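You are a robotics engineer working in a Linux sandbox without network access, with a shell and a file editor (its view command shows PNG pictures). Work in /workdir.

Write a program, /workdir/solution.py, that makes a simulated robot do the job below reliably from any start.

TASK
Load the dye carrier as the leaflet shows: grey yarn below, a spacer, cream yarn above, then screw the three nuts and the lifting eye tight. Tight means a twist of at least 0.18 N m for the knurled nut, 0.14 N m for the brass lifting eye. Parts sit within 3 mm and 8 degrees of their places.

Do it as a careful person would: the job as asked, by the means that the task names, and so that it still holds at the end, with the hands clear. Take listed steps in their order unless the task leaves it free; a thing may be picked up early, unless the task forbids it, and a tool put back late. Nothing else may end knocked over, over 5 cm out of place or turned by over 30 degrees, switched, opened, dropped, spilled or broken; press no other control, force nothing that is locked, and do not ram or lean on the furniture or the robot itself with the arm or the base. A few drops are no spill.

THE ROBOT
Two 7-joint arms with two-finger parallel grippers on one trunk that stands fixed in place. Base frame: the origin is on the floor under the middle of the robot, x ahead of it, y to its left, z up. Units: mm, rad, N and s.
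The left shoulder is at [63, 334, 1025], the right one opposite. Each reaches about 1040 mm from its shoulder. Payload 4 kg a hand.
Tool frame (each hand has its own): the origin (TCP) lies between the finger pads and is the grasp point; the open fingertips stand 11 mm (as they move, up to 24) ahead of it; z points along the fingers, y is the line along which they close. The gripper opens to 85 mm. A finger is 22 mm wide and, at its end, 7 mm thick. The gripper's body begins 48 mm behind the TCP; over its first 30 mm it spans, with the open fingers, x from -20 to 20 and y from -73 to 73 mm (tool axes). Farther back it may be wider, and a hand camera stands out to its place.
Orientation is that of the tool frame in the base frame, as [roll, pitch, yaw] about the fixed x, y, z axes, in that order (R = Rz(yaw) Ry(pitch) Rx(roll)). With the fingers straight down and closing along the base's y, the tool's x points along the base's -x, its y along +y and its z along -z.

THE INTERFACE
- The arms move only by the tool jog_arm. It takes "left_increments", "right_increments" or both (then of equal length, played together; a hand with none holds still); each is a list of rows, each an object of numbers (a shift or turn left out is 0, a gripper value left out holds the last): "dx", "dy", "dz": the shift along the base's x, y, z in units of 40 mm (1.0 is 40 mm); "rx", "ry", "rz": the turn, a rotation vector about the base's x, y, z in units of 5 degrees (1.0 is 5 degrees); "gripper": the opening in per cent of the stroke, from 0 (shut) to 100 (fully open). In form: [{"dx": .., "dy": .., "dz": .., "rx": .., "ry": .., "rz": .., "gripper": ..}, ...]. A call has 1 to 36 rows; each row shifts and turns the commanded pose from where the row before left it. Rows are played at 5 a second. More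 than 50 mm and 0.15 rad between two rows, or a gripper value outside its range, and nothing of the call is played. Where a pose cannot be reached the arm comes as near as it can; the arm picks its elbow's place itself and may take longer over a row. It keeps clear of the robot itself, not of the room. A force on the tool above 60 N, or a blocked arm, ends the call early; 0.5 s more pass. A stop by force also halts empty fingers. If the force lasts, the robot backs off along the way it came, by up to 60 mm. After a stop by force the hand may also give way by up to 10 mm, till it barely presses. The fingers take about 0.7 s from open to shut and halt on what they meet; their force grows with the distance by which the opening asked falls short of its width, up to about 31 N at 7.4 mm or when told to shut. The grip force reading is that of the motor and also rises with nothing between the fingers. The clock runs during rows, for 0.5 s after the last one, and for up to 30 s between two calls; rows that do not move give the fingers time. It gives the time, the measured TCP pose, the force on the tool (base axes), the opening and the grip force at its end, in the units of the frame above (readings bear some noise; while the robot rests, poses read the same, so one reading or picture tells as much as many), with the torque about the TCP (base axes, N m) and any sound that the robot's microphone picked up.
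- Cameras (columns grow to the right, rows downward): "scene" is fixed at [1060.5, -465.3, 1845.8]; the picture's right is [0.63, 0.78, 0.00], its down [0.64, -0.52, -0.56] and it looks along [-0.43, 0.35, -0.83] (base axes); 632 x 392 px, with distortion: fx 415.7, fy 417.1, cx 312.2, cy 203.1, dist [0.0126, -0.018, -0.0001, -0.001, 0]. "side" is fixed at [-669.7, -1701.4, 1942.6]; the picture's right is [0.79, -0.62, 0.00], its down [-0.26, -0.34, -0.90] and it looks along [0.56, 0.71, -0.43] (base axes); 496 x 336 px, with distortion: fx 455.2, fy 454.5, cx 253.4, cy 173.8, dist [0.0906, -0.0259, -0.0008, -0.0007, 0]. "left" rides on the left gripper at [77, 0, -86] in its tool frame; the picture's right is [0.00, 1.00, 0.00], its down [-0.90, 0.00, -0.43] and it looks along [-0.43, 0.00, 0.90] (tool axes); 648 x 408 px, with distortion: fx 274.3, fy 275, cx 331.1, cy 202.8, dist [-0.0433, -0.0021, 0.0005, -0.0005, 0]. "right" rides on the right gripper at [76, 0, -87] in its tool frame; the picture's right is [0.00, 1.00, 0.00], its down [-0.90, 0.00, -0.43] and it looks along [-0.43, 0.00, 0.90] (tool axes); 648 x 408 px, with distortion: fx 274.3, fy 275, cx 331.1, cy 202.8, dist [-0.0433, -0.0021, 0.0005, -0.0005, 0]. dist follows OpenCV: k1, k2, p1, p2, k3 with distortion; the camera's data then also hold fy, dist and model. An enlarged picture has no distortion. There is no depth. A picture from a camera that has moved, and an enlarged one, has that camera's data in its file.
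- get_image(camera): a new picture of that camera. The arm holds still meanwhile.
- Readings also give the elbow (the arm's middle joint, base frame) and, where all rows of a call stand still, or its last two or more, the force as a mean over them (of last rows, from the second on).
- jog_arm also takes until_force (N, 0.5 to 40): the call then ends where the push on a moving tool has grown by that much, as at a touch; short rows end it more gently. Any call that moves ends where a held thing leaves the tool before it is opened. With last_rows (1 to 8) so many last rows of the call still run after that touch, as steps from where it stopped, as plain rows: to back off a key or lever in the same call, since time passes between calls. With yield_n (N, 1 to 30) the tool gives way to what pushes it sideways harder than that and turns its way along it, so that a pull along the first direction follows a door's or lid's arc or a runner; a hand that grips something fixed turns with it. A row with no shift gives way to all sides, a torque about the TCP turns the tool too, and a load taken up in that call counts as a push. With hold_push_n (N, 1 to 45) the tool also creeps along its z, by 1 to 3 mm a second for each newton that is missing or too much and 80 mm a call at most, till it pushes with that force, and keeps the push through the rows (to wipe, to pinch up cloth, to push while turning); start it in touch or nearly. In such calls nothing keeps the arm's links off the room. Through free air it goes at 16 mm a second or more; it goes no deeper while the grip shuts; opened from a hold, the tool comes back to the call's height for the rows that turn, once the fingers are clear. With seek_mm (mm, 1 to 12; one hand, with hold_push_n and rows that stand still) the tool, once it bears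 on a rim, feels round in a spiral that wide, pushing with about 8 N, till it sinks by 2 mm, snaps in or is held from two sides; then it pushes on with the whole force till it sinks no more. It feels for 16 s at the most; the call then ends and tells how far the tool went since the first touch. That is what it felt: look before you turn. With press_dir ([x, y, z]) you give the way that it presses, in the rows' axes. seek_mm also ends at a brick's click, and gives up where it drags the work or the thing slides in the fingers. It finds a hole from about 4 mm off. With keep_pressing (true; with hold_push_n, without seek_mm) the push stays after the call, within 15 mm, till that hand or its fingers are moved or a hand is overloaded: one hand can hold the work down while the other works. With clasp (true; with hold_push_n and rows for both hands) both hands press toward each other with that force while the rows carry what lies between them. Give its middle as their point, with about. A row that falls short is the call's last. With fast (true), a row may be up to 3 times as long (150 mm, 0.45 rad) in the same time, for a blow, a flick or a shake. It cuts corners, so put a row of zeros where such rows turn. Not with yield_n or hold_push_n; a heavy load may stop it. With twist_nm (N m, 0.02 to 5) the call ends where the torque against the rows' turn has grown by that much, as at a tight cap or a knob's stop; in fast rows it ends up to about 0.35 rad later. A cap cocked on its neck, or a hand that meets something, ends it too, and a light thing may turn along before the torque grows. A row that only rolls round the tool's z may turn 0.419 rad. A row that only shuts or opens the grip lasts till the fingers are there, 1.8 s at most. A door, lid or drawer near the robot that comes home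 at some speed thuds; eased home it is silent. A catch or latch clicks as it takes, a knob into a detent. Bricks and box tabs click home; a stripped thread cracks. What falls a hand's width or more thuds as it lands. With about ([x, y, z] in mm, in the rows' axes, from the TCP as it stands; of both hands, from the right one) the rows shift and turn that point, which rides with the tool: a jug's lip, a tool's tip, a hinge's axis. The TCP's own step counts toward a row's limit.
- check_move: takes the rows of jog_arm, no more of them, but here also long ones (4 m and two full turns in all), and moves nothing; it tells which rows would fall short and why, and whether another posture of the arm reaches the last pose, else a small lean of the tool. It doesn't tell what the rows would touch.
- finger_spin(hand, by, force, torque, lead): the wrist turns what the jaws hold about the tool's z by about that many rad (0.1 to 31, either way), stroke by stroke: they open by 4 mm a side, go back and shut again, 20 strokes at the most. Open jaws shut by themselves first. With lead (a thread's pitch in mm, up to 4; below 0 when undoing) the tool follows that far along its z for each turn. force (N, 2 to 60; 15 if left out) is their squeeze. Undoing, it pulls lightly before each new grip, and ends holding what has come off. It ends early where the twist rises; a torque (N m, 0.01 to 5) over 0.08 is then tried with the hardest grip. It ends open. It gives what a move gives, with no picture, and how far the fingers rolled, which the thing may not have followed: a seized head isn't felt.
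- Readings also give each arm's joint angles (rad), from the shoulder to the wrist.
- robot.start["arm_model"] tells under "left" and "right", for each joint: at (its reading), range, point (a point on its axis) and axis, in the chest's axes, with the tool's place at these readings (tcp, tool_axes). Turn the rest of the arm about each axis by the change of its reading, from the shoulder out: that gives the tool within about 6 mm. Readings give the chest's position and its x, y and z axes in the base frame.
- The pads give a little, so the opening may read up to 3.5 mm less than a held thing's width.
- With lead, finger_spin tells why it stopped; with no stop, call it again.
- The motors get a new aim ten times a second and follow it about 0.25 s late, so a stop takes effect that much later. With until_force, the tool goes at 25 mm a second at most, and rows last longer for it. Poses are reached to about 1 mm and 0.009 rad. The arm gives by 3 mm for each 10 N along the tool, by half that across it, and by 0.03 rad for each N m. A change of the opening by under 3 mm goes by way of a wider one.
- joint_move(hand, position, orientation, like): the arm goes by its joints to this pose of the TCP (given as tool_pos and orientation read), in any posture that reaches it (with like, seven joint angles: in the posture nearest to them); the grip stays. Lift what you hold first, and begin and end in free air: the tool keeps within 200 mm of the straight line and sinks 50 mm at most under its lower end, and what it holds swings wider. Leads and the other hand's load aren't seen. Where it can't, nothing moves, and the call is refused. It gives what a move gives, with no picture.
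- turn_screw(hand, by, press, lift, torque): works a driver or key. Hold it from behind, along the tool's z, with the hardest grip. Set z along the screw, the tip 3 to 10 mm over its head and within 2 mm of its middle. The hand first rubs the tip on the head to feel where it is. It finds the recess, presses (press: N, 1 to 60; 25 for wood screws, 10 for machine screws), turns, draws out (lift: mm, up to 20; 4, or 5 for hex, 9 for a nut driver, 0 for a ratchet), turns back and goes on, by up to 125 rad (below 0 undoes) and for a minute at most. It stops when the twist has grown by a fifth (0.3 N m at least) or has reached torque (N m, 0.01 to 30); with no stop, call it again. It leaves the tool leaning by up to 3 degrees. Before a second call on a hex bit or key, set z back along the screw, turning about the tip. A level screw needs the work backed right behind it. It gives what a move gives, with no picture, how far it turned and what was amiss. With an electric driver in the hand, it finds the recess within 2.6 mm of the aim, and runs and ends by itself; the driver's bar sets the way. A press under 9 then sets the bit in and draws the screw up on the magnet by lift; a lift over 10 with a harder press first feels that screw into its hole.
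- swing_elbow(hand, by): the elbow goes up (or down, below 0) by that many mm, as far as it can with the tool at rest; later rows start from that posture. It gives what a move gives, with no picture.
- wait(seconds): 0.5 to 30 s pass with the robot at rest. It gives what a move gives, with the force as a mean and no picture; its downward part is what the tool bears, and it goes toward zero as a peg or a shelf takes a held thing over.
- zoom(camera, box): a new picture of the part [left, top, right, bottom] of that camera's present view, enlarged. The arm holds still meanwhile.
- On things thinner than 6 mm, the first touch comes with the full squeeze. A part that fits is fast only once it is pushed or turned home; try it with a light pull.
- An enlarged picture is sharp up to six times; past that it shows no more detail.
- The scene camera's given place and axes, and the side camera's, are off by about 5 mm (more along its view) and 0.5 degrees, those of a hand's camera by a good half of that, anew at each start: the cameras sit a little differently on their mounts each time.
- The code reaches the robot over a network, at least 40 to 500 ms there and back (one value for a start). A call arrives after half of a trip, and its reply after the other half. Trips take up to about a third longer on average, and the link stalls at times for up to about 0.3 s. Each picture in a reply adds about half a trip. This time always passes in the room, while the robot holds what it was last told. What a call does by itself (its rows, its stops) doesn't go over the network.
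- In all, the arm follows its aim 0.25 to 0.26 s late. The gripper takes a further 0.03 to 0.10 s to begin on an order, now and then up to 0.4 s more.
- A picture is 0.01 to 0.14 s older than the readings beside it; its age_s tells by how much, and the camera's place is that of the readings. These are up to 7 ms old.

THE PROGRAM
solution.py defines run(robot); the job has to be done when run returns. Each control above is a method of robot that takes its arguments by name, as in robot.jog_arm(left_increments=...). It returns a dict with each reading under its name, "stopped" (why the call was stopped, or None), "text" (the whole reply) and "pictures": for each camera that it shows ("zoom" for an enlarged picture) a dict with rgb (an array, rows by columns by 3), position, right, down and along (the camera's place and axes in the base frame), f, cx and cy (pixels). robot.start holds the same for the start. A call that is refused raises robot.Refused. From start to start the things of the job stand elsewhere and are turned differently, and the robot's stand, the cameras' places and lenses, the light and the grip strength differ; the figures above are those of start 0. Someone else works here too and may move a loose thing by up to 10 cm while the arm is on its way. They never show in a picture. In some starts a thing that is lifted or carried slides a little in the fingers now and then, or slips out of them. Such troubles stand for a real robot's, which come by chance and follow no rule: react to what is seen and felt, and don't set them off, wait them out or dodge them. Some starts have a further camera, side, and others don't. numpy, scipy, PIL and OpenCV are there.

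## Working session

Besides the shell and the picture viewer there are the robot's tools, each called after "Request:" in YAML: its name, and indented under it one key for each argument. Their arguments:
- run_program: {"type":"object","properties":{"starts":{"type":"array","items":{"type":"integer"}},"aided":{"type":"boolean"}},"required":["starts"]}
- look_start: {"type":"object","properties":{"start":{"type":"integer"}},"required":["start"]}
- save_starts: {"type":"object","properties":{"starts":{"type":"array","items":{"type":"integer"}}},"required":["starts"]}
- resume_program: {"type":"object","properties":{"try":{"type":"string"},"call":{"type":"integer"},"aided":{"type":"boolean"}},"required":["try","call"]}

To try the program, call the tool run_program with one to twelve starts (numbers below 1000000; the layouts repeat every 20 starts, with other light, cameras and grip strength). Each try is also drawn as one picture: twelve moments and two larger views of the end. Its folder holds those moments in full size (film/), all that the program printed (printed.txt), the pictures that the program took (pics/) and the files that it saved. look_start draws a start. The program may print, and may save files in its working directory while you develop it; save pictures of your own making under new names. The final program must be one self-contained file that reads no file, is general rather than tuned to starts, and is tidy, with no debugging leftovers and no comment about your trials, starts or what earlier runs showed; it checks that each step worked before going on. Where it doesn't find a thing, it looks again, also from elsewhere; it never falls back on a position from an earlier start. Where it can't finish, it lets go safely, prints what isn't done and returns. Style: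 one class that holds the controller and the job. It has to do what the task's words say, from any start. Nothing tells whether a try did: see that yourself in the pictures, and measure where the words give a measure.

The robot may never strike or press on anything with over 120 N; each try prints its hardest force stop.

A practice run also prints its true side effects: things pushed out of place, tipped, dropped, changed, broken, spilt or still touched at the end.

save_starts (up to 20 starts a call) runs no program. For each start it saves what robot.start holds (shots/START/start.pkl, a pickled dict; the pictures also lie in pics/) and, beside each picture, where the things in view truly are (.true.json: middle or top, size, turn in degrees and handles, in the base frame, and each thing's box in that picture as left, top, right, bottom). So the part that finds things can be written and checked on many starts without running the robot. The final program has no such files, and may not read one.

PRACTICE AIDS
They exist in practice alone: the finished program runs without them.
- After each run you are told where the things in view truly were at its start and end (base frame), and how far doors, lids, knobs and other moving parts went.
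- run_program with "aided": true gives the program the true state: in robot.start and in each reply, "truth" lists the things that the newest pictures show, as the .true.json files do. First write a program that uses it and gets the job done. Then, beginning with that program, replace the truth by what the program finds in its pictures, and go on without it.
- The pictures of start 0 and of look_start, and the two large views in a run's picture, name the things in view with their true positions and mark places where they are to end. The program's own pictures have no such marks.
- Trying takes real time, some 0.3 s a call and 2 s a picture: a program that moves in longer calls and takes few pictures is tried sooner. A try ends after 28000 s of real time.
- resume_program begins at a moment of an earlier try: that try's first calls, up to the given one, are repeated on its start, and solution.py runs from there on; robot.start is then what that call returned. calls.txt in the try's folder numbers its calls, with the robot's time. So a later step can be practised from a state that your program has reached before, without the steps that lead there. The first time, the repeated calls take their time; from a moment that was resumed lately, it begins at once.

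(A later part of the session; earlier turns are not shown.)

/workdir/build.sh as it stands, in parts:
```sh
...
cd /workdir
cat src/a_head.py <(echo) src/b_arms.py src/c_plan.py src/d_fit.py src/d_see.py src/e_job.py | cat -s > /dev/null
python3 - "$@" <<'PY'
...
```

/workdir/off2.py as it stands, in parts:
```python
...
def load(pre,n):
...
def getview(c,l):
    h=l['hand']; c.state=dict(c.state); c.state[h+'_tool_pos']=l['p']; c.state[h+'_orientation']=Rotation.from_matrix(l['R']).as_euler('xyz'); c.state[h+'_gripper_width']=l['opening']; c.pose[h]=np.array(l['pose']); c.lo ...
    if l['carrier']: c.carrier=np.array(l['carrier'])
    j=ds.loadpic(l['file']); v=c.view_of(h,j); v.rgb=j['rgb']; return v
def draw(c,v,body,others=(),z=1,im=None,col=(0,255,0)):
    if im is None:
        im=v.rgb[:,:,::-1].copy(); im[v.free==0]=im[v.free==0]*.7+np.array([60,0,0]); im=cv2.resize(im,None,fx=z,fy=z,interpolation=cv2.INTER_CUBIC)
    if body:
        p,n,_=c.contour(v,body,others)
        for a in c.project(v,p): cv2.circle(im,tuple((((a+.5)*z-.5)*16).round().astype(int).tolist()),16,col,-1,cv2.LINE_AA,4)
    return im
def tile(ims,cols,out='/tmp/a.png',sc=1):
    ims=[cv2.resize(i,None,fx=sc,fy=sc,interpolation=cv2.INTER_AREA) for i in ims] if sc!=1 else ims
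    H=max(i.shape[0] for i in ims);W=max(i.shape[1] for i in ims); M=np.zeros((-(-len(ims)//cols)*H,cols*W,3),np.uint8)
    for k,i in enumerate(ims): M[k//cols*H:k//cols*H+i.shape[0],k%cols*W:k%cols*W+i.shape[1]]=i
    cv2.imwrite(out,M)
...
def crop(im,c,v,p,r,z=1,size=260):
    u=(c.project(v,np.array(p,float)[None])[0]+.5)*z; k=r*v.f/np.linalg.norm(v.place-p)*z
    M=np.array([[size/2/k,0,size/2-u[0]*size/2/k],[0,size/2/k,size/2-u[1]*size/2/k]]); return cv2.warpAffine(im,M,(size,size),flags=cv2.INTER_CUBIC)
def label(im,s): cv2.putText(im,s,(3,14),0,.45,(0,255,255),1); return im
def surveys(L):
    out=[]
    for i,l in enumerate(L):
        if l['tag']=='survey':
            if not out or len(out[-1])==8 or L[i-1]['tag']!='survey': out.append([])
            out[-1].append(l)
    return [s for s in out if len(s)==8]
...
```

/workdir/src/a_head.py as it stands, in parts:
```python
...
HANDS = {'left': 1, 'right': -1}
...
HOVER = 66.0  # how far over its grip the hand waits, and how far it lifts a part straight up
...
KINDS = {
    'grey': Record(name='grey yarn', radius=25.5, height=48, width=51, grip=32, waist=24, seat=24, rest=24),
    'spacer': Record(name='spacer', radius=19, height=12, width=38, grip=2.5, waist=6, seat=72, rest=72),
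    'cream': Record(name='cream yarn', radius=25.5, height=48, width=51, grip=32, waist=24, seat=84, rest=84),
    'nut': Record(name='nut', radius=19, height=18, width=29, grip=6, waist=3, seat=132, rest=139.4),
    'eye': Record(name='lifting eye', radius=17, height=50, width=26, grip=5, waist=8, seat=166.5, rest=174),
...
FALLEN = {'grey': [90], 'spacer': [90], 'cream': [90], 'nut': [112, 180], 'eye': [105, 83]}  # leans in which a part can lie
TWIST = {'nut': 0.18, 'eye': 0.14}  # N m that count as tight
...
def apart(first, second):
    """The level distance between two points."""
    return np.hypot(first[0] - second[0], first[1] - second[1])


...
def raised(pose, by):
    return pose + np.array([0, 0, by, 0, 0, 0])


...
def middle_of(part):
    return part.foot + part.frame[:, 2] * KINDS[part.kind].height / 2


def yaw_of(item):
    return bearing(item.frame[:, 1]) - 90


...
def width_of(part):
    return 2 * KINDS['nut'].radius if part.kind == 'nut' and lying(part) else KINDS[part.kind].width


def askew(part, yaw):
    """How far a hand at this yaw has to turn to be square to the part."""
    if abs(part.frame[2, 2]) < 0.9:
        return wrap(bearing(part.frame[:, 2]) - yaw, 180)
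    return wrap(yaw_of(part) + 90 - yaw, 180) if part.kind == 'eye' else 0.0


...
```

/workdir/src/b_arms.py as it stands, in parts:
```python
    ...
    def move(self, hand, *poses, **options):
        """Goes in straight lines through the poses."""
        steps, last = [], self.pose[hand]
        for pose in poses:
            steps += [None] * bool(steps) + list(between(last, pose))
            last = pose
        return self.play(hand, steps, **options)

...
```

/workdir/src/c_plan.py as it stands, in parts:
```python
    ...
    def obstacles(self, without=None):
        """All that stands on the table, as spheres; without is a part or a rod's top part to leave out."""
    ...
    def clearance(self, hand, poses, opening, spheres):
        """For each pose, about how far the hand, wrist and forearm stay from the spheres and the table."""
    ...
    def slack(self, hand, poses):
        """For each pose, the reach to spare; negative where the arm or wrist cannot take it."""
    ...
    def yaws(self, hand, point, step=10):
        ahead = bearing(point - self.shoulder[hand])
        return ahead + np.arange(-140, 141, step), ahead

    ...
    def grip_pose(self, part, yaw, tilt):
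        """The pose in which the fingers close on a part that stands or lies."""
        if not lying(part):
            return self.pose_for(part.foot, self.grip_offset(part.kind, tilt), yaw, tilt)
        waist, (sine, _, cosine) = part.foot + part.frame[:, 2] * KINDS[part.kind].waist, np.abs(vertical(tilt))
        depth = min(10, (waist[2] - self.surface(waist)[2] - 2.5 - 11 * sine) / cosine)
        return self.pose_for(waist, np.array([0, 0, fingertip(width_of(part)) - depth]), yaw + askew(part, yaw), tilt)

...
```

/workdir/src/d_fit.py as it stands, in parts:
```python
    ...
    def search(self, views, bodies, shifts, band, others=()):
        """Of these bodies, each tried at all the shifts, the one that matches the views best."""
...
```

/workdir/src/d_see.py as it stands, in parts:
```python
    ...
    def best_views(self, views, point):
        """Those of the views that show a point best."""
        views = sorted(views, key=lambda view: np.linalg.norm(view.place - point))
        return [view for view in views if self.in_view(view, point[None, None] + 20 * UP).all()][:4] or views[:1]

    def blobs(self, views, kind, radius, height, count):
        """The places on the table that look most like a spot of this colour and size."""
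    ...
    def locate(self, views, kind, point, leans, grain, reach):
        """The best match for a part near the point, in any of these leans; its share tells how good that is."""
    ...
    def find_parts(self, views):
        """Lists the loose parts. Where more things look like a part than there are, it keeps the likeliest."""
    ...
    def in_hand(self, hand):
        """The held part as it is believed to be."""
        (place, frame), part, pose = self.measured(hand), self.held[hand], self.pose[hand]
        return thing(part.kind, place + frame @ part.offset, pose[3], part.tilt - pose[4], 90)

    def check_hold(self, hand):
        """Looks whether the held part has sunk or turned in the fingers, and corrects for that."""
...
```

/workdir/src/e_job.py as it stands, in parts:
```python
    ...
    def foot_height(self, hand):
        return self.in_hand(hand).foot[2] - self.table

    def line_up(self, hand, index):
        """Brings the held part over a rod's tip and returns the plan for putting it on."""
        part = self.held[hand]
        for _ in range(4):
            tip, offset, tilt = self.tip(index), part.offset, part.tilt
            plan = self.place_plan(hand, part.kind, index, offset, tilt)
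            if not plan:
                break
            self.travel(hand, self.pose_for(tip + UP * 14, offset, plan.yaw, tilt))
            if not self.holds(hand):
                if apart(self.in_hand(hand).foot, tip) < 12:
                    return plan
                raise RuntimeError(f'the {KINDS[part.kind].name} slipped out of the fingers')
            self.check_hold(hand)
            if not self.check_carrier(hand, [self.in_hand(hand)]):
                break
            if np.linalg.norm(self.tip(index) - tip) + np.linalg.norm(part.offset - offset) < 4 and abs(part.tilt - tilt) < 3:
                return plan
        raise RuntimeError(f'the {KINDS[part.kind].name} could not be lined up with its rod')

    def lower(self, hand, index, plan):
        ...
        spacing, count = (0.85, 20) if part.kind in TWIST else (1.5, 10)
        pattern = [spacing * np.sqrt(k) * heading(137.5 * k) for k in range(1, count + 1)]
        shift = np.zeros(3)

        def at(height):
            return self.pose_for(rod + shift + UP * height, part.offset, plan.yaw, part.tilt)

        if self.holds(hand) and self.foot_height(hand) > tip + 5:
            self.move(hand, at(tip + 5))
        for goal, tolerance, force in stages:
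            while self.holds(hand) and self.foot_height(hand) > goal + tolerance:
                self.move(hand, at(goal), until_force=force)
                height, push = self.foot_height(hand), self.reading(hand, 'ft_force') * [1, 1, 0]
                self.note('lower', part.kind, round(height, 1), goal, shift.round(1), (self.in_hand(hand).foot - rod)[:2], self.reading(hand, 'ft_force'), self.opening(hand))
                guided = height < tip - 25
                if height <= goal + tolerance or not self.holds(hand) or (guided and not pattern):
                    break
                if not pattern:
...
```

```bash
cd /workdir; echo == 102; grep -n "move ('eye'" runs/020_start102/log.txt | head -1; awk "/move \('eye'/{f=1} f" runs/020_start102/log.txt | head -40 | cut -c1-250; echo == 107; grep -n -B22 -A12 "SETBACK the nut is not on" runs/020_start107/log.txt | cut -c1-250;  awk "/move \('eye'/{f=1} f" runs/020_start107/log.txt | head -40 | cut -c1-250
```

```text
== 102
300:801.2 move ('eye', 'left', 3, array([474., 163., 881.,  28.,  22.,   0.]))
801.2 move ('eye', 'left', 3, array([474., 163., 881.,  28.,  22.,   0.]))
810.4 sight eye 0.45 [478.89 164.16 875.02] [ 0.61 -0.74  0.  ] 1.0 -255.6
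817.2 picked 25.7 0.0
821.7 hold 0.29 8.47 -0.28 0.03
821.7 carrier 0.37 [ 610.35 -121.58] -0.13
823.0 hold 0.29 0.25 -0.45 0.06
823.0 carrier 0.37 [ 610.35 -121.69] -0.2
825.2 lower eye 169.7 170.0 [0. 0. 0.] [ 0.31 -0.01] [ 0.7  0.4 -1.4] 25.7
827.3 carrier 0.39 [ 610.09 -121.72] -0.13
827.3 seen_on eye 3 0.0 [-0.  0. 11.] -220.0
829.4 carrier 0.41 [ 610.77 -121.32] 0.09
829.4 seen_on eye 3 0.0 [0.  0.  6.5] 80.0
831.2 carrier 0.39 [ 610.21 -121.58] -0.16
831.2 seen_on eye 3 0.0 [ 0.  0. 11.] -250.0
831.2 SETBACK the lifting eye is not on the carrier
861.6 find_carrier 0.41 [ 610.63 -121.04  850.02] -0.25
861.6 found eye [(709.0, -159.0, 1.0, 0.42)]
861.6 move None
861.6 move None
861.6 SETBACK no lifting eye was found within reach
891.9 find_carrier 0.42 [ 610.61 -120.82  850.02] -0.32
891.9 found eye [(709.0, -158.0, 1.0, 0.43)]
891.9 move None
891.9 move None
891.9 SETBACK no lifting eye was found within reach
920.4 find_carrier 0.43 [ 610.47 -120.87  850.02] -0.4
920.4 found eye [(709.0, -158.0, 1.0, 0.41), (718.0, -153.0, 0.1, 0.31), (756.0, -725.0, 0.1, -0.03)]
920.4 move None
920.4 move None
920.4 SETBACK no lifting eye was found within reach
954.4 find_carrier 0.42 [ 610.52 -120.73  850.02] -0.34
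954.4 found eye [(709.0, -159.0, 1.0, 0.43)]
954.4 move None
954.4 move None
954.4 SETBACK no lifting eye was found within reach
983.4 find_carrier 0.43 [ 610.85 -120.93  850.02] -0.35
983.4 found eye [(709.0, -158.0, 1.0, 0.44)]
983.4 move None
983.4 move None
983.4 SETBACK no lifting eye was found within reach
== 107
215-721.1 turn -106.8 [635.2 -27.1] [ 1.6  0.  -0.5] [ 0.1  -0.08  0.01] 26.0 18.2 
216-726.5 turn 33.2 [635.3 -27.2] [ 2.2  1.3 -0.4] [0.05 0.03 0.02] 26.0 17.8 
217-731.1 turn -104.5 [635.2 -27.2] [0.  1.3 0.2] [ 0.02 -0.05 -0.16] 26.0 17.8 eft hand): the torque grew by the amount asked; th
218-733.6 turn -109.5 [635.2 -27.2] [-1.2  0.7 -0.4] [ 0.02 -0.08  0.32] 26.0 29.0 
219-733.6 twist [-0.24  0.33] 0.25
220-739.2 turn 33.2 [635.2 -27.1] [-1.2  0.8  1.2] [ 0.   -0.03 -0.01] 27.2 25.8 
221-740.6 turn 21.7 [635.2 -27. ] [-0.7  0.1 -0.3] [ 0.2   0.04 -0.1 ] 26.0 24.0 ft hand): the torque grew by the amount asked; the
222-743.1 turn 16.7 [635.2 -27.1] [1.9 0.2 0.1] [-0.14 -0.1   0.51] 26.4 30.3 
223-743.1 twist [-0.07  0.51] 0.24
224-743.1 screwed True
225-745.4 carrier 0.42 [660.14 -71.7 ] 0.18
226-745.4 seen_on nut 1 0.46 [-0.05  0.11 -0.99] 0.0
227-745.4 move ('nut', 'right', 0, array([ 719., -322.,  882.,    1.,   15.,    0.]))
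228-761.8 sight nut 0.6 [ 721.6  -322.62  859.  ] [-0.63 -0.88  0.  ] 1.0 0.0
229-768.9 picked 26.5 0.0
230-770.0 STOP jog_arm stopped in row 9 (right hand): the held thing left the tool; the commanded pose is now the measured one
231-775.6 carrier 0.36 [661.21 -70.81] -0.79
232-775.6 seen_on nut 0 0.15 [ 0.01 -0.02 12.65] 0.0
233-779.7 carrier 0.39 [661.03 -70.88] -0.52
234-779.7 seen_on nut 0 0.1 [ 0.14  0.09 -0.62] 0.0
235-782.1 carrier 0.33 [660.91 -71.14] -0.49
236-782.1 seen_on nut 0 0.09 [ 0.91  0.8  13.16] 0.0
237:782.1 SETBACK the nut is not on the carrier
238-815.3 find_carrier 0.39 [660.85 -71.02 850.  ] -0.05
239-815.3 found nut [(600.0, -687.0, 1.0, 0.17), (974.0, 268.0, 1.0, 0.27), (598.0, -678.0, -1.0, 0.2), (765.0, -507.0, -0.4, 0.18), (912.0, 26.0, -1.0, 0.2), (957.0, 256.0, -0.4, 0.32), (795.0, -291.0, -1.0, 0.12), (946.0, -278.0, -0.4, 0.21), (933.
240-815.3 found eye [(582.0, -329.0, 1.0, 0.44)]
241-815.3 move None
242-815.3 move None
243-815.3 SETBACK no nut was found within reach
244-854.3 find_carrier 0.4 [660.87 -71.46 850.  ] -0.18
245-854.3 found nut [(600.0, -686.0, 1.0, 0.13), (988.0, -608.0, 1.0, 0.16), (711.0, -169.0, 1.0, 0.46), (1005.0, 433.0, 1.0, 0.2)]
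246-854.3 found eye [(583.0, -328.0, 1.0, 0.45), (459.0, -805.0, 1.0, 0.3)]
247-854.3 move ('nut', 'right', 0, array([ 712., -173.,  882.,  104.,   22.,    0.]))
248-865.7 sight nut 0.57 [ 710.44 -168.82  859.  ] [-0.72  0.05  0.  ] 1.0 0.0
249-873.5 picked 27.3 0.0
1096.1 move ('eye', 'right', 3, array([ 582., -327.,  880.,  -70.,    8.,    0.]))
1102.3 sight eye 0.41 [ 584.7 -331.6  875. ] [ 1.93 -3.15  0.  ] 1.0 9.1
1110.0 picked 25.5 0.0
1111.2 SETBACK the lifting eye did not come up with the hand
1111.2 STOP jog_arm stopped in row 2 (right hand): the held thing left the tool; the commanded pose is now the measured one
1150.6 find_carrier 0.4 [660.76 -71.34 850.  ] -0.13
1150.6 found eye [(598.0, -281.0, 1.0, 0.32), (605.0, -276.0, -0.3, 0.45)]
1150.6 move None
1150.6 move ('eye', 'right', None, array([ 602., -288.,  879.,   78.,  -15.,    0.]))
1162.1 sight eye 0.46 [ 606.17 -276.6   860.3 ] [ 1.48 -0.75  0.  ] -0.26 73.01
1169.9 picked 25.6 0.0
1171.0 SETBACK the lifting eye has to be stood up or moved first
1171.0 down 90.0 [ 607. -262.  870.   89.   62.    0.]
1216.1 find_carrier 0.41 [660.77 -71.05 850.  ] -0.23
1216.1 found eye [(606.0, -254.0, 1.0, 0.39), (464.0, -784.0, 1.0, 0.11), (597.0, -248.0, 0.1, 0.29), (463.0, -786.0, 0.1, 0.1), (808.0, -675.0, 0.1, -0.02)]
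1216.1 move ('eye', 'right', 3, array([ 604., -254.,  880.,  -12.,    8.,    0.]))
1228.3 sight eye 0.42 [ 606.22 -255.2   875.  ] [ 0.12 -1.06  0.  ] 1.0 68.63
1237.2 picked 26.3 0.0
1241.5 hold 0.37 2.03 0.24 -0.06
1241.5 carrier 0.36 [660.81 -71.27] -0.33
1245.0 lower eye 173.9 170.0 [0. 0. 0.] [1.09 1.48] [0.4 0.5 0.9] 26.3
1247.5 carrier 0.37 [660.92 -71.28] -0.46
1247.5 seen_on eye 3 0.48 [ 0.22 -0.15  5.64] -252.16
1247.5 screw namespace(cost=np.float64(49.52272727272727), kind='eye', hand='right', tilt=15, high=np.float64(78.29404687253546), low=np.float64(-31.70595312746454))
1252.0 carrier 0.38 [660.46 -71.16] -0.62
1252.0 seen_on eye 3 0.43 [ 0.07 -0.01  7.6 ] -251.6
1259.4 turn 18.4 [660.3 -70.8] [0.5 2.5 0.9] [ 0.01 -0.04  0.04] 7.3 30.1 
1261.0 turn -11.7 [660.4 -70.8] [0.4 2.  1. ] [ 0.05 -0.02  0.  ] 7.3 29.8 
1264.5 turn 78.3 [660.3 -70.8] [-0.2  0.1  0. ] [-0.05  0.01  0.01] 34.0 29.4 
1267.6 turn -11.7 [660.4 -70.6] [-1.1  1.2  0.9] [-0.04  0.    0.01] 34.0 29.6 
1271.2 turn 78.3 [660.5 -70.6] [-0.2  1.1  0. ] [ 0.   -0.02  0.01] 7.2 29.7 
1275.2 turn -11.7 [660.5 -70.7] [-1.4  0.   1.1] [-0.01  0.   -0.05] 7.2 29.5 
1279.8 turn 78.3 [660.5 -70.6] [ 1.3 -1.4  0.8] [ 0.03 -0.01  0.02] 34.0 29.4 
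1283.0 turn -11.7 [660.5 -70.6] [-0.4  0.3  2.6] [0.   0.05 0.03] 34.0 29.2 
1286.6 turn 78.3 [660.5 -70.6] [-1.9 -2.   1.1] [0.02 0.01 0.04] 7.1 30.1 
1289.7 turn -11.7 [660.5 -70.5] [ 0.7 -0.1  2.5] [ 0.01  0.08 -0.01] 7.1 30.4 
1293.4 turn 78.3 [660.4 -70.5] [-1.   1.1  0.9] [ 0.01 -0.04  0.03] 33.9 29.2 
1296.6 turn -11.7 [660.4 -70.6] [-0.2  1.5 -0.1] [-0.03 -0.03 -0.02] 33.9 30.0 
1300.4 turn 78.3 [660.4 -70.6] [0.7 1.  0. ] [ 0.01  0.   -0.04] 7.2 29.5 
1303.6 turn -11.7 [660.4 -70.5] [-0.1  0.  -0.3] [0.01 0.01 0.01] 7.2 29.7 
```

```bash
cd /workdir; for d in runs/020_*; do python3 - $d <<'PY'
import sys,re
L=open(sys.argv[1]+'/log.txt').read().splitlines(); o=sys.argv[1][-3:]; last=None
for l in L:
    if ' screw ' in l: m=re.search(r"kind='(\w+)', hand='(\w+)', tilt=(\d+)",l); o+=f"\n   {m[1]} t{m[3]}"; n=0
    if 'torque grew' in l: n+=1
    if ' twist ' in l: last=l.split('twist')[1]
    if 'screwed' in l: o+=f" stops {n} {l.split()[-1]} {last}"
print(o)
PY
done
```

```text
100
   nut t0 stops 1 True  [-0.06  0.24  0.24  0.17  0.31  0.31] 0.25
   nut t0 stops 1 True  [-0.11  0.23  0.22  0.28  0.3 ] 0.25
   nut t8 stops 1 True  [0.06 0.25 0.21 0.29 0.33] 0.25
   eye t8 stops 1 True  [-0.2   0.19  0.21  0.23  0.19] 0.2
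101
   nut t0 stops 1 True  [0.06 0.23 0.26 0.41 0.36] 0.25
   nut t0 stops 1 True  [-0.13  0.21  0.33  0.31  0.28] 0.25
   nut t8 stops 2 True  [-0.29  0.37  0.32  0.49] 0.24
   eye t8 stops 1 True  [-0.16  0.18  0.18  0.21  0.27] 0.2
102
   nut t0 stops 1 True  [ 0.    0.09  0.11  0.11  0.07  0.02 -0.1   0.22  0.22  0.19  0.25  0.25  0.34] 0.25
   nut t0 stops 1 True  [-0.04  0.24  0.24  0.29  0.28] 0.25
   nut t0 stops 1 True  [-0.03  0.23  0.24  0.33  0.33] 0.25
103
   nut t0 stops 1 True  [-0.    0.25  0.24  0.28  0.25] 0.25
   nut t0 stops 1 True  [0.01 0.23 0.21 0.27 0.27 0.38] 0.25
   nut t0 stops 1 True  [-0.14  0.13  0.23  0.26  0.31  0.32] 0.25
   eye t0 stops 1 True  [-0.17  0.18  0.23  0.21  0.26] 0.2
104
   nut t0 stops 1 True  [0.02 0.26 0.28 0.29 0.3 ] 0.25
   nut t0 stops 1 True  [-0.05  0.24  0.26  0.22  0.3 ] 0.25
   nut t0 stops 1 True  [0.04 0.25 0.25 0.24 0.2  0.3  0.3 ] 0.25
   eye t0 stops 1 True  [-0.2   0.27  0.23  0.23  0.23] 0.2
105
   nut t0 stops 1 True  [-0.17  0.21  0.26  0.28  0.27] 0.25
   nut t0 stops 1 True  [-0.01  0.32  0.38  0.31  0.42] 0.25
   nut t15 stops 1 True  [0.06 0.22 0.22 0.27 0.27 0.24 0.25] 0.25
   eye t8 stops 1 True  [-0.19  0.21  0.21  0.24  0.21] 0.2
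106
   nut t0 stops 1 True  [-0.01  0.19  0.23  0.18  0.32  0.34] 0.25
   nut t0 stops 1 True  [-0.16  0.27  0.23  0.24  0.3 ] 0.25
   nut t15 stops 1 True  [0.01 0.16 0.15 0.22 0.24 0.25 0.32] 0.25
   eye t8 stops 1 True  [-0.18  0.26  0.22  0.25  0.26] 0.2
107
   nut t0 stops 1 True  [-0.09  0.14  0.05  0.05 -0.03 -0.13  0.17  0.2   0.22  0.28  0.29  0.31] 0.25
   nut t29 stops 2 True  [-0.07  0.51] 0.24
   nut t15 stops 2 True  [-0.15  0.31  0.2   0.25  0.26] 0.24
   eye t15 stops 1 True  [-0.18  0.23  0.19  0.24  0.26] 0.2
108
   nut t0 stops 1 True  [-0.03  0.29  0.2   0.23  0.33] 0.25
   nut t0 stops 1 True  [0.08 0.26 0.28 0.36 0.27] 0.25
   nut t0 stops 1 True  [-0.    0.22  0.26  0.28  0.28] 0.25
   eye t0 stops 1 True  [-0.2   0.24  0.23  0.25  0.26] 0.2
109
   nut t0 stops 1 True  [-0.04  0.23  0.26  0.21  0.18  0.31  0.39] 0.25
   nut t0 stops 1 True  [0.01 0.23 0.25 0.27 0.29] 0.25
   nut t0 stops 1 True  [-0.    0.23  0.25  0.31  0.33] 0.25
   eye t0 stops 1 True  [-0.19  0.22  0.24  0.25  0.25] 0.2
116
   nut t0 stops 1 True  [-0.01  0.16  0.23  0.24  0.26  0.27  0.3 ] 0.25
   nut t0 stops 1 True  [-0.05  0.19  0.21  0.25  0.31  0.3 ] 0.25
   nut t0 stops 1 True  [-0.13  0.2   0.24  0.28  0.26  0.27] 0.25
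   eye t0 stops 1 True  [-0.16  0.27  0.21  0.28  0.26] 0.2
136
   nut t0 stops 1 True  [-0.03  0.19  0.22  0.23  0.27  0.3 ] 0.25
   nut t0 stops 1 True  [-0.02  0.18  0.26  0.24  0.24  0.26  0.33] 0.25
   nut t0 stops 1 True  [-0.14  0.23  0.19  0.27  0.31  0.34] 0.25
   eye t0 stops 1 True  [-0.21  0.24  0.27  0.22  0.25] 0.2
```

```bash
cd /workdir; cat > /tmp/v.py <<'EOF'
import sys; sys.path.insert(0,'/workdir')
from off2 import *
c,L=load('020',102)
ims=[]
for l in L:
    if 805<l['t']<830 and l['tag'] in('check_hold','seen_on','sight'):
        v=getview(c,l); body=None
        if l['held']:
            c.held[l['hand']]=Record(kind=l['held'][0],offset=np.array(l['held'][1]),tilt=l['held'][2]); body=[c.in_hand(l['hand'])]
        z=440/v.rgb.shape[0]; ims.append(label(draw(c,v,body,z=z),f"{l['tag']} {l['t']}")); print(l['tag'],l['t'],v.rgb.shape,l['held'])
tile(ims,3)
EOF
python3 /tmp/v.py; grep -n "^8[12][0-9]\|t=8[12]" runs/020_start102/calls.txt | head; sed -n 1,5p runs/020_start102/calls.txt | cut -c1-200
```

```text
sight 810.4 (411, 648, 3) None
check_hold 821.7 (411, 648, 3) ['eye', [-6.931121102594425, 0.0, 30.719556904844318], 22.0]
check_hold 823.0 (411, 648, 3) ['eye', [-10.096682389789809, -0.004656495707411564, 38.57658374552568], 22.0]
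seen_on 827.3 (411, 648, 3) None
seen_on 829.4 (411, 648, 3) None
1 0.8 s jog_arm
2 8.4 s joint_move
3 9.2 s jog_arm
4 10.8 s jog_arm
5 17.9 s joint_move
```

View /tmp/a.png

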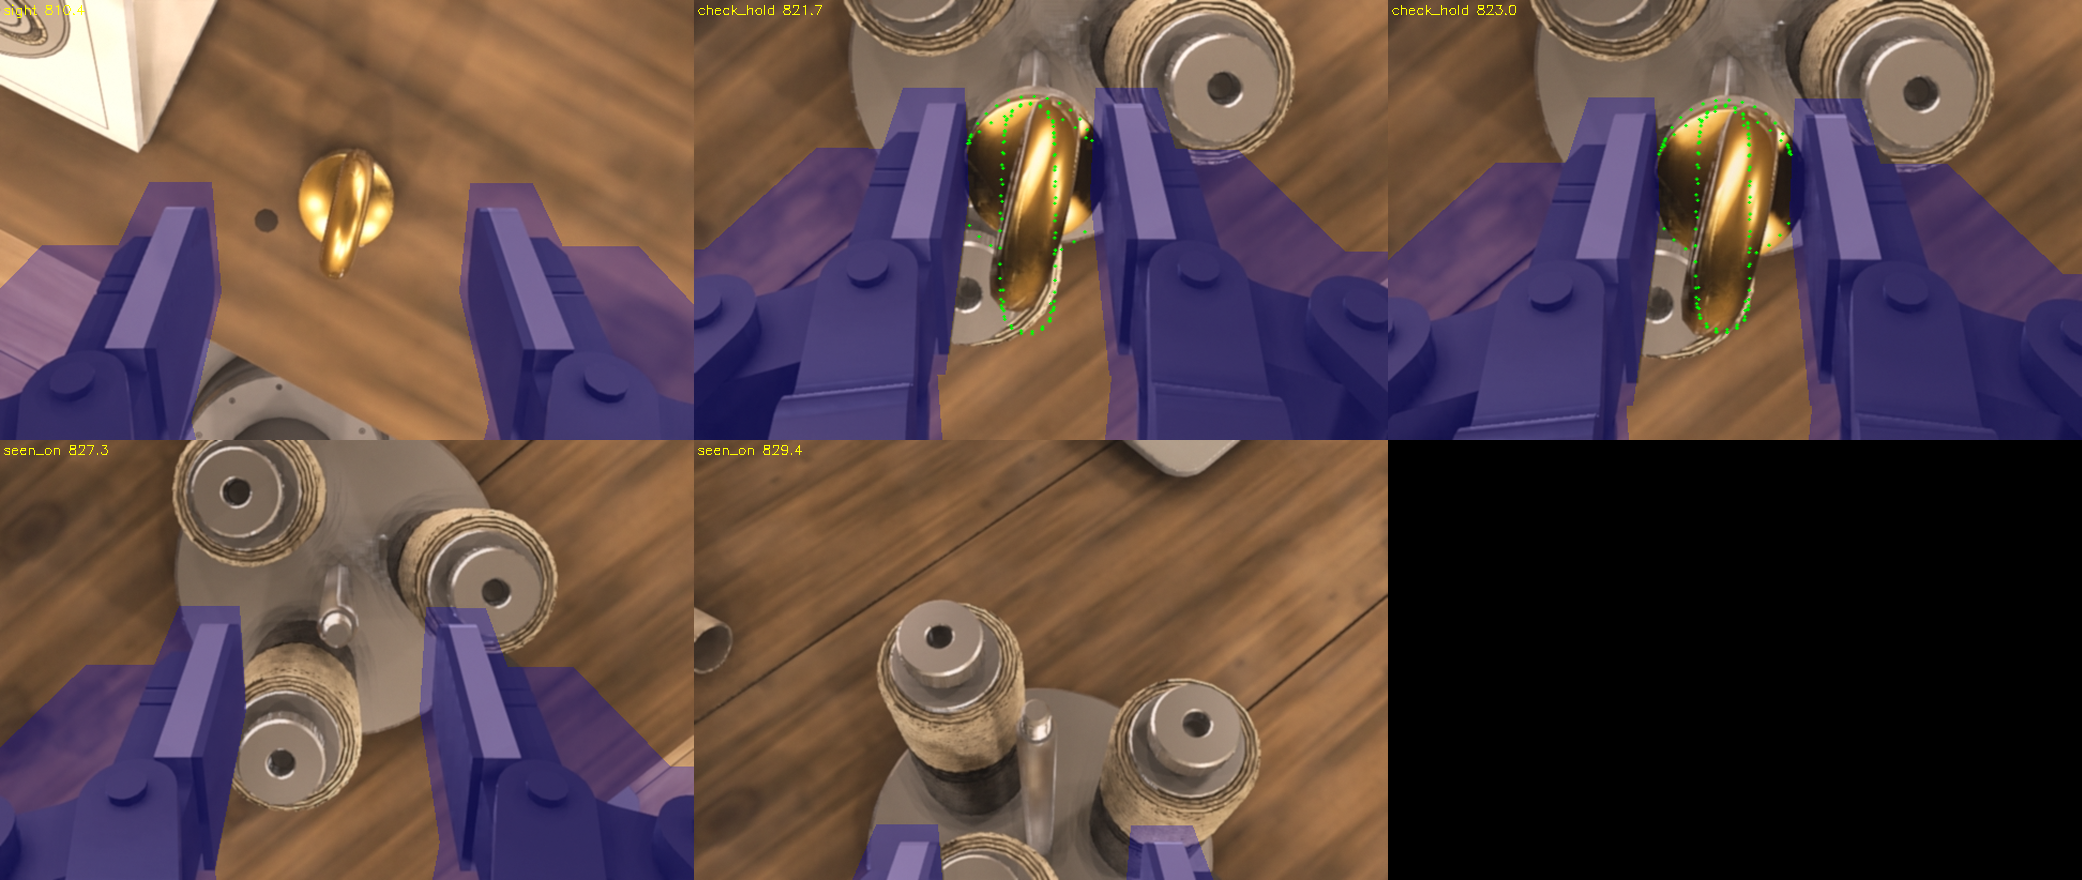

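```bash
cd /workdir; python3 - <<'PY'
import glob,re
for d in sorted(glob.glob('runs/01[5689]_*')+glob.glob('runs/020_*')):
    L=open(d+'/log.txt').read().splitlines(); out=[]; kind=None
    for i,l in enumerate(L):
        m=re.search(r"move \('(\w+)', '(\w+)'.*array\(\[(.*?)\]",l)
        if m: kind=m[1]; tilt=m[3].split(',')[4].strip()
        if ' hold ' in l:
            _,_,sh,sunk,lean,_=l.split()
            if abs(float(sunk))>2.5 or abs(float(lean))>3 or float(sh)<.2:
                nx=[x for x in L[i+1:i+40]]; lo=[]
                for x in nx:
                    if ' lower ' in x: lo.append(x.split()[3])
                    if 'seen_on' in x or 'SETBACK' in x: end=' '.join(x.split()[1:5]); break
                out.append(f"{kind} t{tilt} sh{sh} sunk{sunk} lean{lean} lo{lo[:3]}{len(lo)} {end}")
        if 'STOP' in l and 'left the tool' in l: out.append(f'{kind} LEFT {l.split()[0]}')
    if out: print(d[5:],*out,sep='\n    ')
PY
```

```text
015_start17
    nut LEFT 162.0
    nut LEFT 164.4
016_start20
    grey t36. sh0.36 sunk7.73 lean0.22 lo['132.3', '24.1']2 seen_on grey 1 0.31
    grey t8. sh0.28 sunk2.6 lean0.15 lo['132.8', '57.8']2 seen_on grey 0 0.22
016_start21
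    grey t29. sh0.43 sunk2.6 lean-0.89 lo['132.8', '32.1']2 seen_on grey 2 0.44
    grey t36. sh0.34 sunk6.29 lean0.04 lo['132.0', '23.2']2 seen_on grey 1 0.31
    cream t22. sh0.25 sunk2.58 lean-0.95 lo['131.9', '84.9']2 seen_on cream 1 0.37
    eye t8. sh0.24 sunk4.24 lean-1.48 lo['169.7']1 seen_on eye 3 0.44
016_start22
    grey t36. sh0.34 sunk5.65 lean0.03 lo['133.0', '25.1']2 seen_on grey 2 0.34
    eye t22. sh0.24 sunk4.2 lean-0.44 lo['169.3']1 seen_on eye 3 0.39
016_start23
    grey t29. sh0.27 sunk2.86 lean-0.75 lo['132.7', '31.4']2 seen_on grey 1 0.41
    spacer t-10. sh0.11 sunk-0.1 lean0.05 lo['132.8', '80.6']2 seen_on spacer 2 0.34
016_start25
    grey t29. sh0.36 sunk4.61 lean-0.22 lo['133.1', '27.9']2 seen_on grey 2 0.44
    eye t8. sh0.25 sunk4.52 lean0.77 lo['169.2']1 seen_on eye 3 0.41
016_start26
    nut t15. sh0.44 sunk2.86 lean-0.66 lo['139.5']1 seen_on nut 0 0.54
016_start27
    grey t29. sh0.49 sunk3.87 lean0.11 lo['132.9', '24.8']2 seen_on grey 1 0.4
016_start28
    grey t29. sh0.31 sunk3.07 lean-0.7 lo['133.3', '24.6']2 seen_on grey 1 0.36
    grey t36. sh0.36 sunk11.18 lean-0.52 lo['134.5', '25.5']2 seen_on grey 2 0.25
    eye t36. sh0.2 sunk12.51 lean-0.48 lo['177.4', '177.5', '174.5']3 seen_on eye 3 0.53
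016_start29
    grey t36. sh0.3 sunk6.43 lean0.34 lo['132.8', '23.3']2 seen_on grey 2 0.3
    eye t8. sh0.25 sunk2.94 lean-0.75 lo['173.6']1 seen_on eye 3 0.45
016_start30
    grey t29. sh0.47 sunk3.55 lean-0.25 lo['131.8', '28.7']2 seen_on grey 1 0.38
    grey t36. sh0.41 sunk3.38 lean0.56 lo['132.4', '23.5']2 seen_on grey 2 0.32
018_start25
    grey t29. sh0.33 sunk2.85 lean-1.11 lo['135.3', '26.2']2 seen_on grey 1 0.36
018_start29
    grey t36. sh0.28 sunk3.91 lean0.2 lo['133.3', '23.7']2 seen_on grey 2 0.44
    grey t36. sh0.36 sunk2.72 lean-0.03 lo['133.3', '23.7']2 seen_on grey 2 0.44
018_start31
    grey t29. sh0.38 sunk2.55 lean-0.04 lo['133.1', '24.0']2 seen_on grey 1 0.38
    grey t15. sh0.18 sunk0.68 lean-1.53 lo['132.6', '61.4']2 seen_on grey 0 0.29
    nut t15. sh0.35 sunk3.47 lean-0.76 lo['141.9', '135.8']2 seen_on nut 1 0.42
    eye t15. sh0.28 sunk7.63 lean-0.52 lo['169.8']1 seen_on eye 3 0.49
018_start32
    grey t29. sh0.35 sunk3.71 lean-0.31 lo['133.5', '27.4']2 seen_on grey 2 0.39
    spacer t0. sh0.64 sunk-3.56 lean0.41 lo['132.9', '83.4']2 seen_on spacer 2 0.59
018_start33
    grey t29. sh0.41 sunk4.33 lean0.21 lo['132.7', '28.6']2 seen_on grey 1 0.37
    grey t36. sh0.3 sunk3.68 lean0.17 lo['133.1', '23.0']2 seen_on grey 2 0.47
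    spacer t22. sh0.54 sunk3.08 lean-0.04 lo['133.1', '79.9']2 seen_on spacer 1 0.64
018_start34
    grey t29. sh0.39 sunk3.26 lean-0.78 lo['133.1', '26.2']2 seen_on grey 1 0.31
    grey t29. sh0.41 sunk2.78 lean-1.19 lo['132.7', '29.9']2 seen_on grey 2 0.34
    eye t0. sh0.26 sunk3.72 lean-0.06 lo['170.3']1 seen_on eye 3 0.43
018_start35
    grey t36. sh0.3 sunk7.86 lean-0.02 lo['132.6', '23.9']2 seen_on grey 2 0.41
    grey t8. sh0.19 sunk-1.76 lean-0.59 lo['132.8', '58.6']2 seen_on grey 0 0.22
018_start36
    grey t36. sh0.35 sunk6.41 lean-0.2 lo['131.4', '22.9']2 seen_on grey 2 0.34
018_start38
    grey t29. sh0.37 sunk3.88 lean-0.37 lo['133.2', '26.6']2 seen_on grey 1 0.36
018_start39
    grey t29. sh0.44 sunk3.76 lean-0.6 lo['131.6', '23.7']2 seen_on grey 1 0.39
    grey t15. sh0.16 sunk-2.02 lean-0.34 lo['132.9', '67.9']2 seen_on grey 0 0.26
018_start48
    eye t29. sh0.13 sunk11.65 lean0.02 lo['173.9']1 seen_on eye 3 0.57
019_start40
    grey t36. sh0.19 sunk-1.25 lean-0.29 lo['132.8', '97.5', '97.0']12 seen_on grey 1 0.24
019_start41
    grey t36. sh0.34 sunk4.04 lean0.04 lo['132.6', '24.8']2 seen_on grey 1 0.37
    grey t36. sh0.49 sunk3.27 lean0.04 lo['132.3', '23.4']2 seen_on grey 2 0.37
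019_start45
    grey t29. sh0.4 sunk2.69 lean-0.34 lo['132.4', '31.8']2 seen_on grey 1 0.39
    grey t36. sh0.26 sunk3.08 lean-0.16 lo['132.4', '24.0']2 seen_on grey 2 0.31
019_start51
    grey t36. sh0.43 sunk3.88 lean-0.52 lo['133.2', '24.0']2 seen_on grey 2 0.33
019_start52
    grey t29. sh0.16 sunk-2.36 lean-0.13 lo['132.9', '100.5', '100.0']6 seen_on grey 1 0.48
    nut LEFT 651.0
019_start53
    grey t36. sh0.36 sunk2.72 lean-0.24 lo['132.3', '23.9']2 seen_on grey 2 0.48
019_start54
    grey t29. sh0.56 sunk2.89 lean-0.31 lo['133.0', '32.4']2 seen_on grey 1 0.47
    grey t36. sh0.37 sunk4.76 lean-0.42 lo['133.1', '25.1']2 seen_on grey 2 0.44
    grey t36. sh0.33 sunk3.27 lean-0.17 lo['133.1', '25.1']2 seen_on grey 2 0.44
019_start55
    grey t36. sh0.38 sunk5.35 lean-0.11 lo['132.4', '24.7']2 seen_on grey 2 0.39
020_start100
    grey t36. sh0.34 sunk4.96 lean0.42 lo['132.1', '21.8']2 seen_on grey 1 0.4
    grey t29. sh0.53 sunk4.22 lean0.7 lo['133.3', '27.7']2 seen_on grey 2 0.46
020_start101
    grey t36. sh0.25 sunk4.39 lean0.88 lo['131.9', '21.7']2 seen_on grey 1 0.34
020_start102
    grey t29. sh0.44 sunk3.71 lean-0.33 lo['132.4', '27.6']2 seen_on grey 1 0.36
    grey t36. sh0.37 sunk5.11 lean0.63 lo['132.9', '23.6']2 seen_on grey 2 0.28
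    eye t22. sh0.29 sunk8.47 lean-0.28 lo['169.7']1 seen_on eye 3 0.0
020_start103
    grey t29. sh0.19 sunk-2.31 lean-0.49 lo['132.3', '24.5']2 seen_on grey 2 0.39
    spacer t-10. sh0.15 sunk-0.1 lean0.22 lo['132.0', '79.5']2 seen_on spacer 2 0.4
020_start104
    grey t29. sh0.3 sunk2.88 lean-0.26 lo['134.7', '26.3']2 seen_on grey 1 0.29
020_start107
    grey t29. sh0.46 sunk5.49 lean0.58 lo['132.1', '28.4']2 seen_on grey 1 0.36
    spacer t15. sh0.51 sunk3.42 lean0.2 lo['133.3', '75.5']2 seen_on spacer 1 0.46
    spacer t15. sh0.43 sunk8.19 lean0.79 lo['135.7', '84.4']2 seen_on spacer 0 0.64
    nut LEFT 770.0
    eye LEFT 1111.2
020_start108
    grey t36. sh0.33 sunk3.27 lean-0.23 lo['134.1', '23.5']2 seen_on grey 2 0.39
    grey t29. sh0.24 sunk6.89 lean0.81 lo['133.3', '22.5']2 seen_on grey 0 0.4
    eye t36. sh0.22 sunk13.55 lean0.93 lo['170.8']1 seen_on eye 3 0.45
    eye t36. sh0.2 sunk13.27 lean0.19 lo['170.8']1 seen_on eye 3 0.45
    eye t36. sh0.21 sunk9.97 lean-1.49 lo['170.8']1 seen_on eye 3 0.45
020_start109
    grey t29. sh0.3 sunk5.8 lean-0.95 lo['132.2', '22.4']2 seen_on grey 1 0.39
    grey t36. sh0.33 sunk5.06 lean0.32 lo['132.8', '23.5']2 seen_on grey 2 0.47
    spacer t-10. sh0.47 sunk3.11 lean1.05 lo['133.3', '81.3']2 seen_on spacer 1 0.63
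    eye t8. sh0.22 sunk3.38 lean0.92 lo['170.3']1 seen_on eye 3 0.41
020_start116
    grey t29. sh0.37 sunk2.81 lean-0.78 lo['131.6', '32.6']2 seen_on grey 1 0.32
020_start136
    eye t0. sh0.28 sunk15.33 lean1.22 lo['169.2']1 seen_on eye 3 0.47
```

```bash
cd /workdir; python3 - <<'PY'
p='src/e_job.py'; s=open(p).read()
s=s.replace("""            self.check_hold(hand)
            if not self.check_carrier""","""            if part.kind not in TWIST:
                self.check_hold(hand)
            if not self.check_carrier""")
s=s.replace("""            self.move(hand, at(tip + 5))
""","""            self.move(hand, at(self.foot_height(hand)))
""")
open(p,'w').write(s)
PY
cat > /tmp/r.py <<'EOF'
import sys; sys.path.insert(0,'/workdir')
from off2 import *
for pre,n,kind in ('020',102,'eye'),('019',40,'cream'),('019',45,'grey'),('019',46,'grey'):
    c,L=load(pre,n); S=surveys(L)[-1]; views=[getview(c,l) for l in S]; c.spots=[0]; c.find_parts(views)
    for part in [p for p in c.parts if p.kind==kind]:
        print(n,kind,middle_of(part),part.frame[:,2],yaw_of(part),'carrier',c.carrier,c.loaded)
        sp=c.obstacles(without=part)
        for hand in HANDS:
            R=[]
            for tilt in range(-40,81,5):
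                for yaw in c.yaws(hand,part.foot,5)[0]:
                    if abs(askew(part,yaw))<50:
                        pose=c.grip_pose(part,yaw,tilt); poses=np.array([raised(pose,z) for z in (0,20,40,HOVER)])
                        R.append((c.slack(hand,poses).min(),c.clearance(hand,poses,width_of(part)+16,sp).min(),pose[3],tilt))
            R=np.array(R); ok=R[R[:,0]>0]; ok2=R[R[:,1]>2]
            print('  ',hand,'best gap in reach',ok[ok[:,1].argmax()] if len(ok) else None,'best slack when clear',ok2[ok2[:,0].argmax()] if len(ok2) else None)
EOF
python3 /tmp/r.py; cat t_reach.py
```

```text
102 eye [ 708.26 -158.97  875.02] [0. 0. 1.] -224.31558266764878 carrier [ 610.85 -120.93   -0.35] [['grey', 'spacer', 'cream', 'nut'], ['grey', 'spacer', 'cream', 'nut'], ['grey', 'spacer', 'cream', 'nut'], []]
   left best gap in reach [ 37.   -14.22 -92.03  75.  ] best slack when clear [-182.9     2.45    2.97  -15.  ]
   right best gap in reach [32.57 -3.56 94.78 70.  ] best slack when clear [-61.11   3.62  -0.22 -15.  ]
40 cream [780.41 -72.62 875.2 ] [0.01 1.   0.  ] 89.69139104872283 carrier [ 659.32 -170.2     0.23] [['grey', 'spacer', 'cream'], ['grey', 'spacer'], ['grey', 'spacer', 'cream'], []]
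   left best gap in reach None best slack when clear [ -8.12   6.51 -90.31  70.  ]
   right best gap in reach [  0.87 -17.79  89.69  70.  ] best slack when clear [-36.55   4.36  89.69  25.  ]
45 grey [639.31  11.36 898.  ] [0. 0. 1.] 0.0 carrier [610.22 -20.7   -0.15] [[], ['grey'], ['grey'], []]
   left best gap in reach [  13.74   -2.3  -113.8    70.  ] best slack when clear [ -37.72    2.05 -123.8    75.  ]
   right best gap in reach [ 27.16  -7.01 -49.5   50.  ] best slack when clear [-154.21    2.56  155.5    60.  ]
46 grey [666.47 -63.98 899.2 ] [1.   0.01 0.  ] 0.39533797315635866 carrier [611.58 -20.6    0.14] [[], ['grey'], ['grey'], []]
   left best gap in reach [ 20.3  -16.03   0.4   15.  ] best slack when clear None
   right best gap in reach [ 83.89 -16.03   0.4   15.  ] best slack when clear None
from off2 import *
c=CarrierLoader(Fake(0)); c.carrier=np.array([610,-120,0.])
for kind,yaws in (('grey',[0]),('spacer',[0]),('nut',[0]),('eye',[0,45,90])):
  for yaw in yaws:
    o=[]
    for x in range(780,1001,30):
        c.parts=[thing(kind,[x,-200,850],yaw)]; p=c.shift_plan(kind); o.append(f'{x}:{p and p.pose[3:5].round().astype(int).tolist()}')
    print(kind,yaw,*o)
for kind in KINDS:
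    o=[]
    for x in range(260,400,30):
        c.parts=[thing(kind,[x,-150,850],20)]; p=c.shift_plan(kind); o.append(f'{x}:{p and p.pose[3:5].round().astype(int).tolist()}')
    print(kind,*o)
```

```bash
cd /workdir; cat > /tmp/v.py <<'EOF'
import sys; sys.path.insert(0,'/workdir')
from off2 import *
ims=[]
for pre,n,kind,p in ('019',42,'nut',[622,188,865]),('019',55,'grey',[663,260,882]):
    c,L=load(pre,n); S=surveys(L)[1 if n==55 else 3]; views=[getview(c,l) for l in S]
    P=np.array([p[0],p[1],850.])
    bl=c.blobs(views,kind,KINDS[kind].radius,.55*KINDS[kind].height,20); print([(k,b[:2]) for k,b in enumerate(bl) if apart(b,P)<40])
    bv=c.best_views(views,P)
    for leans in [0],*[[x] for x in FALLEN[kind]]:
        q=c.locate(bv,kind,P,leans,3,12); print(leans,q.share,middle_of(q),q.frame[:,2])
    for v in bv: ims.append(crop(draw(c,v,None,z=3),c,v,p,60,z=3,size=300))
    for l in L:
        if l['tag']=='sight' and apart(l['p'],p)<40 and l['t']>200:
            ims.append(cv2.resize(getview(c,l).rgb[:,:,::-1],(470,300))[:,85:385]); break
tile(ims,5)
EOF
python3 /tmp/v.py
```

```text
[(11, array([626., 192.]))]
[0] 0.22955615731064474 [623.19 186.28 858.99] [0. 0. 1.]
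[112] 0.28385807729138574 [622.79 188.45 865.65] [-0.29 -0.88 -0.37]
[180] 0.2099348630286585 [622.72 192.09 857.79] [ 0.  0. -1.]
[(0, array([662., 260.]))]
[0] 0.28259445193281457 [663.53 266.97 874.  ] [0. 0. 1.]
[90] 0.2721551225955303 [662.62 262.51 875.2 ] [1.   0.02 0.  ]
```

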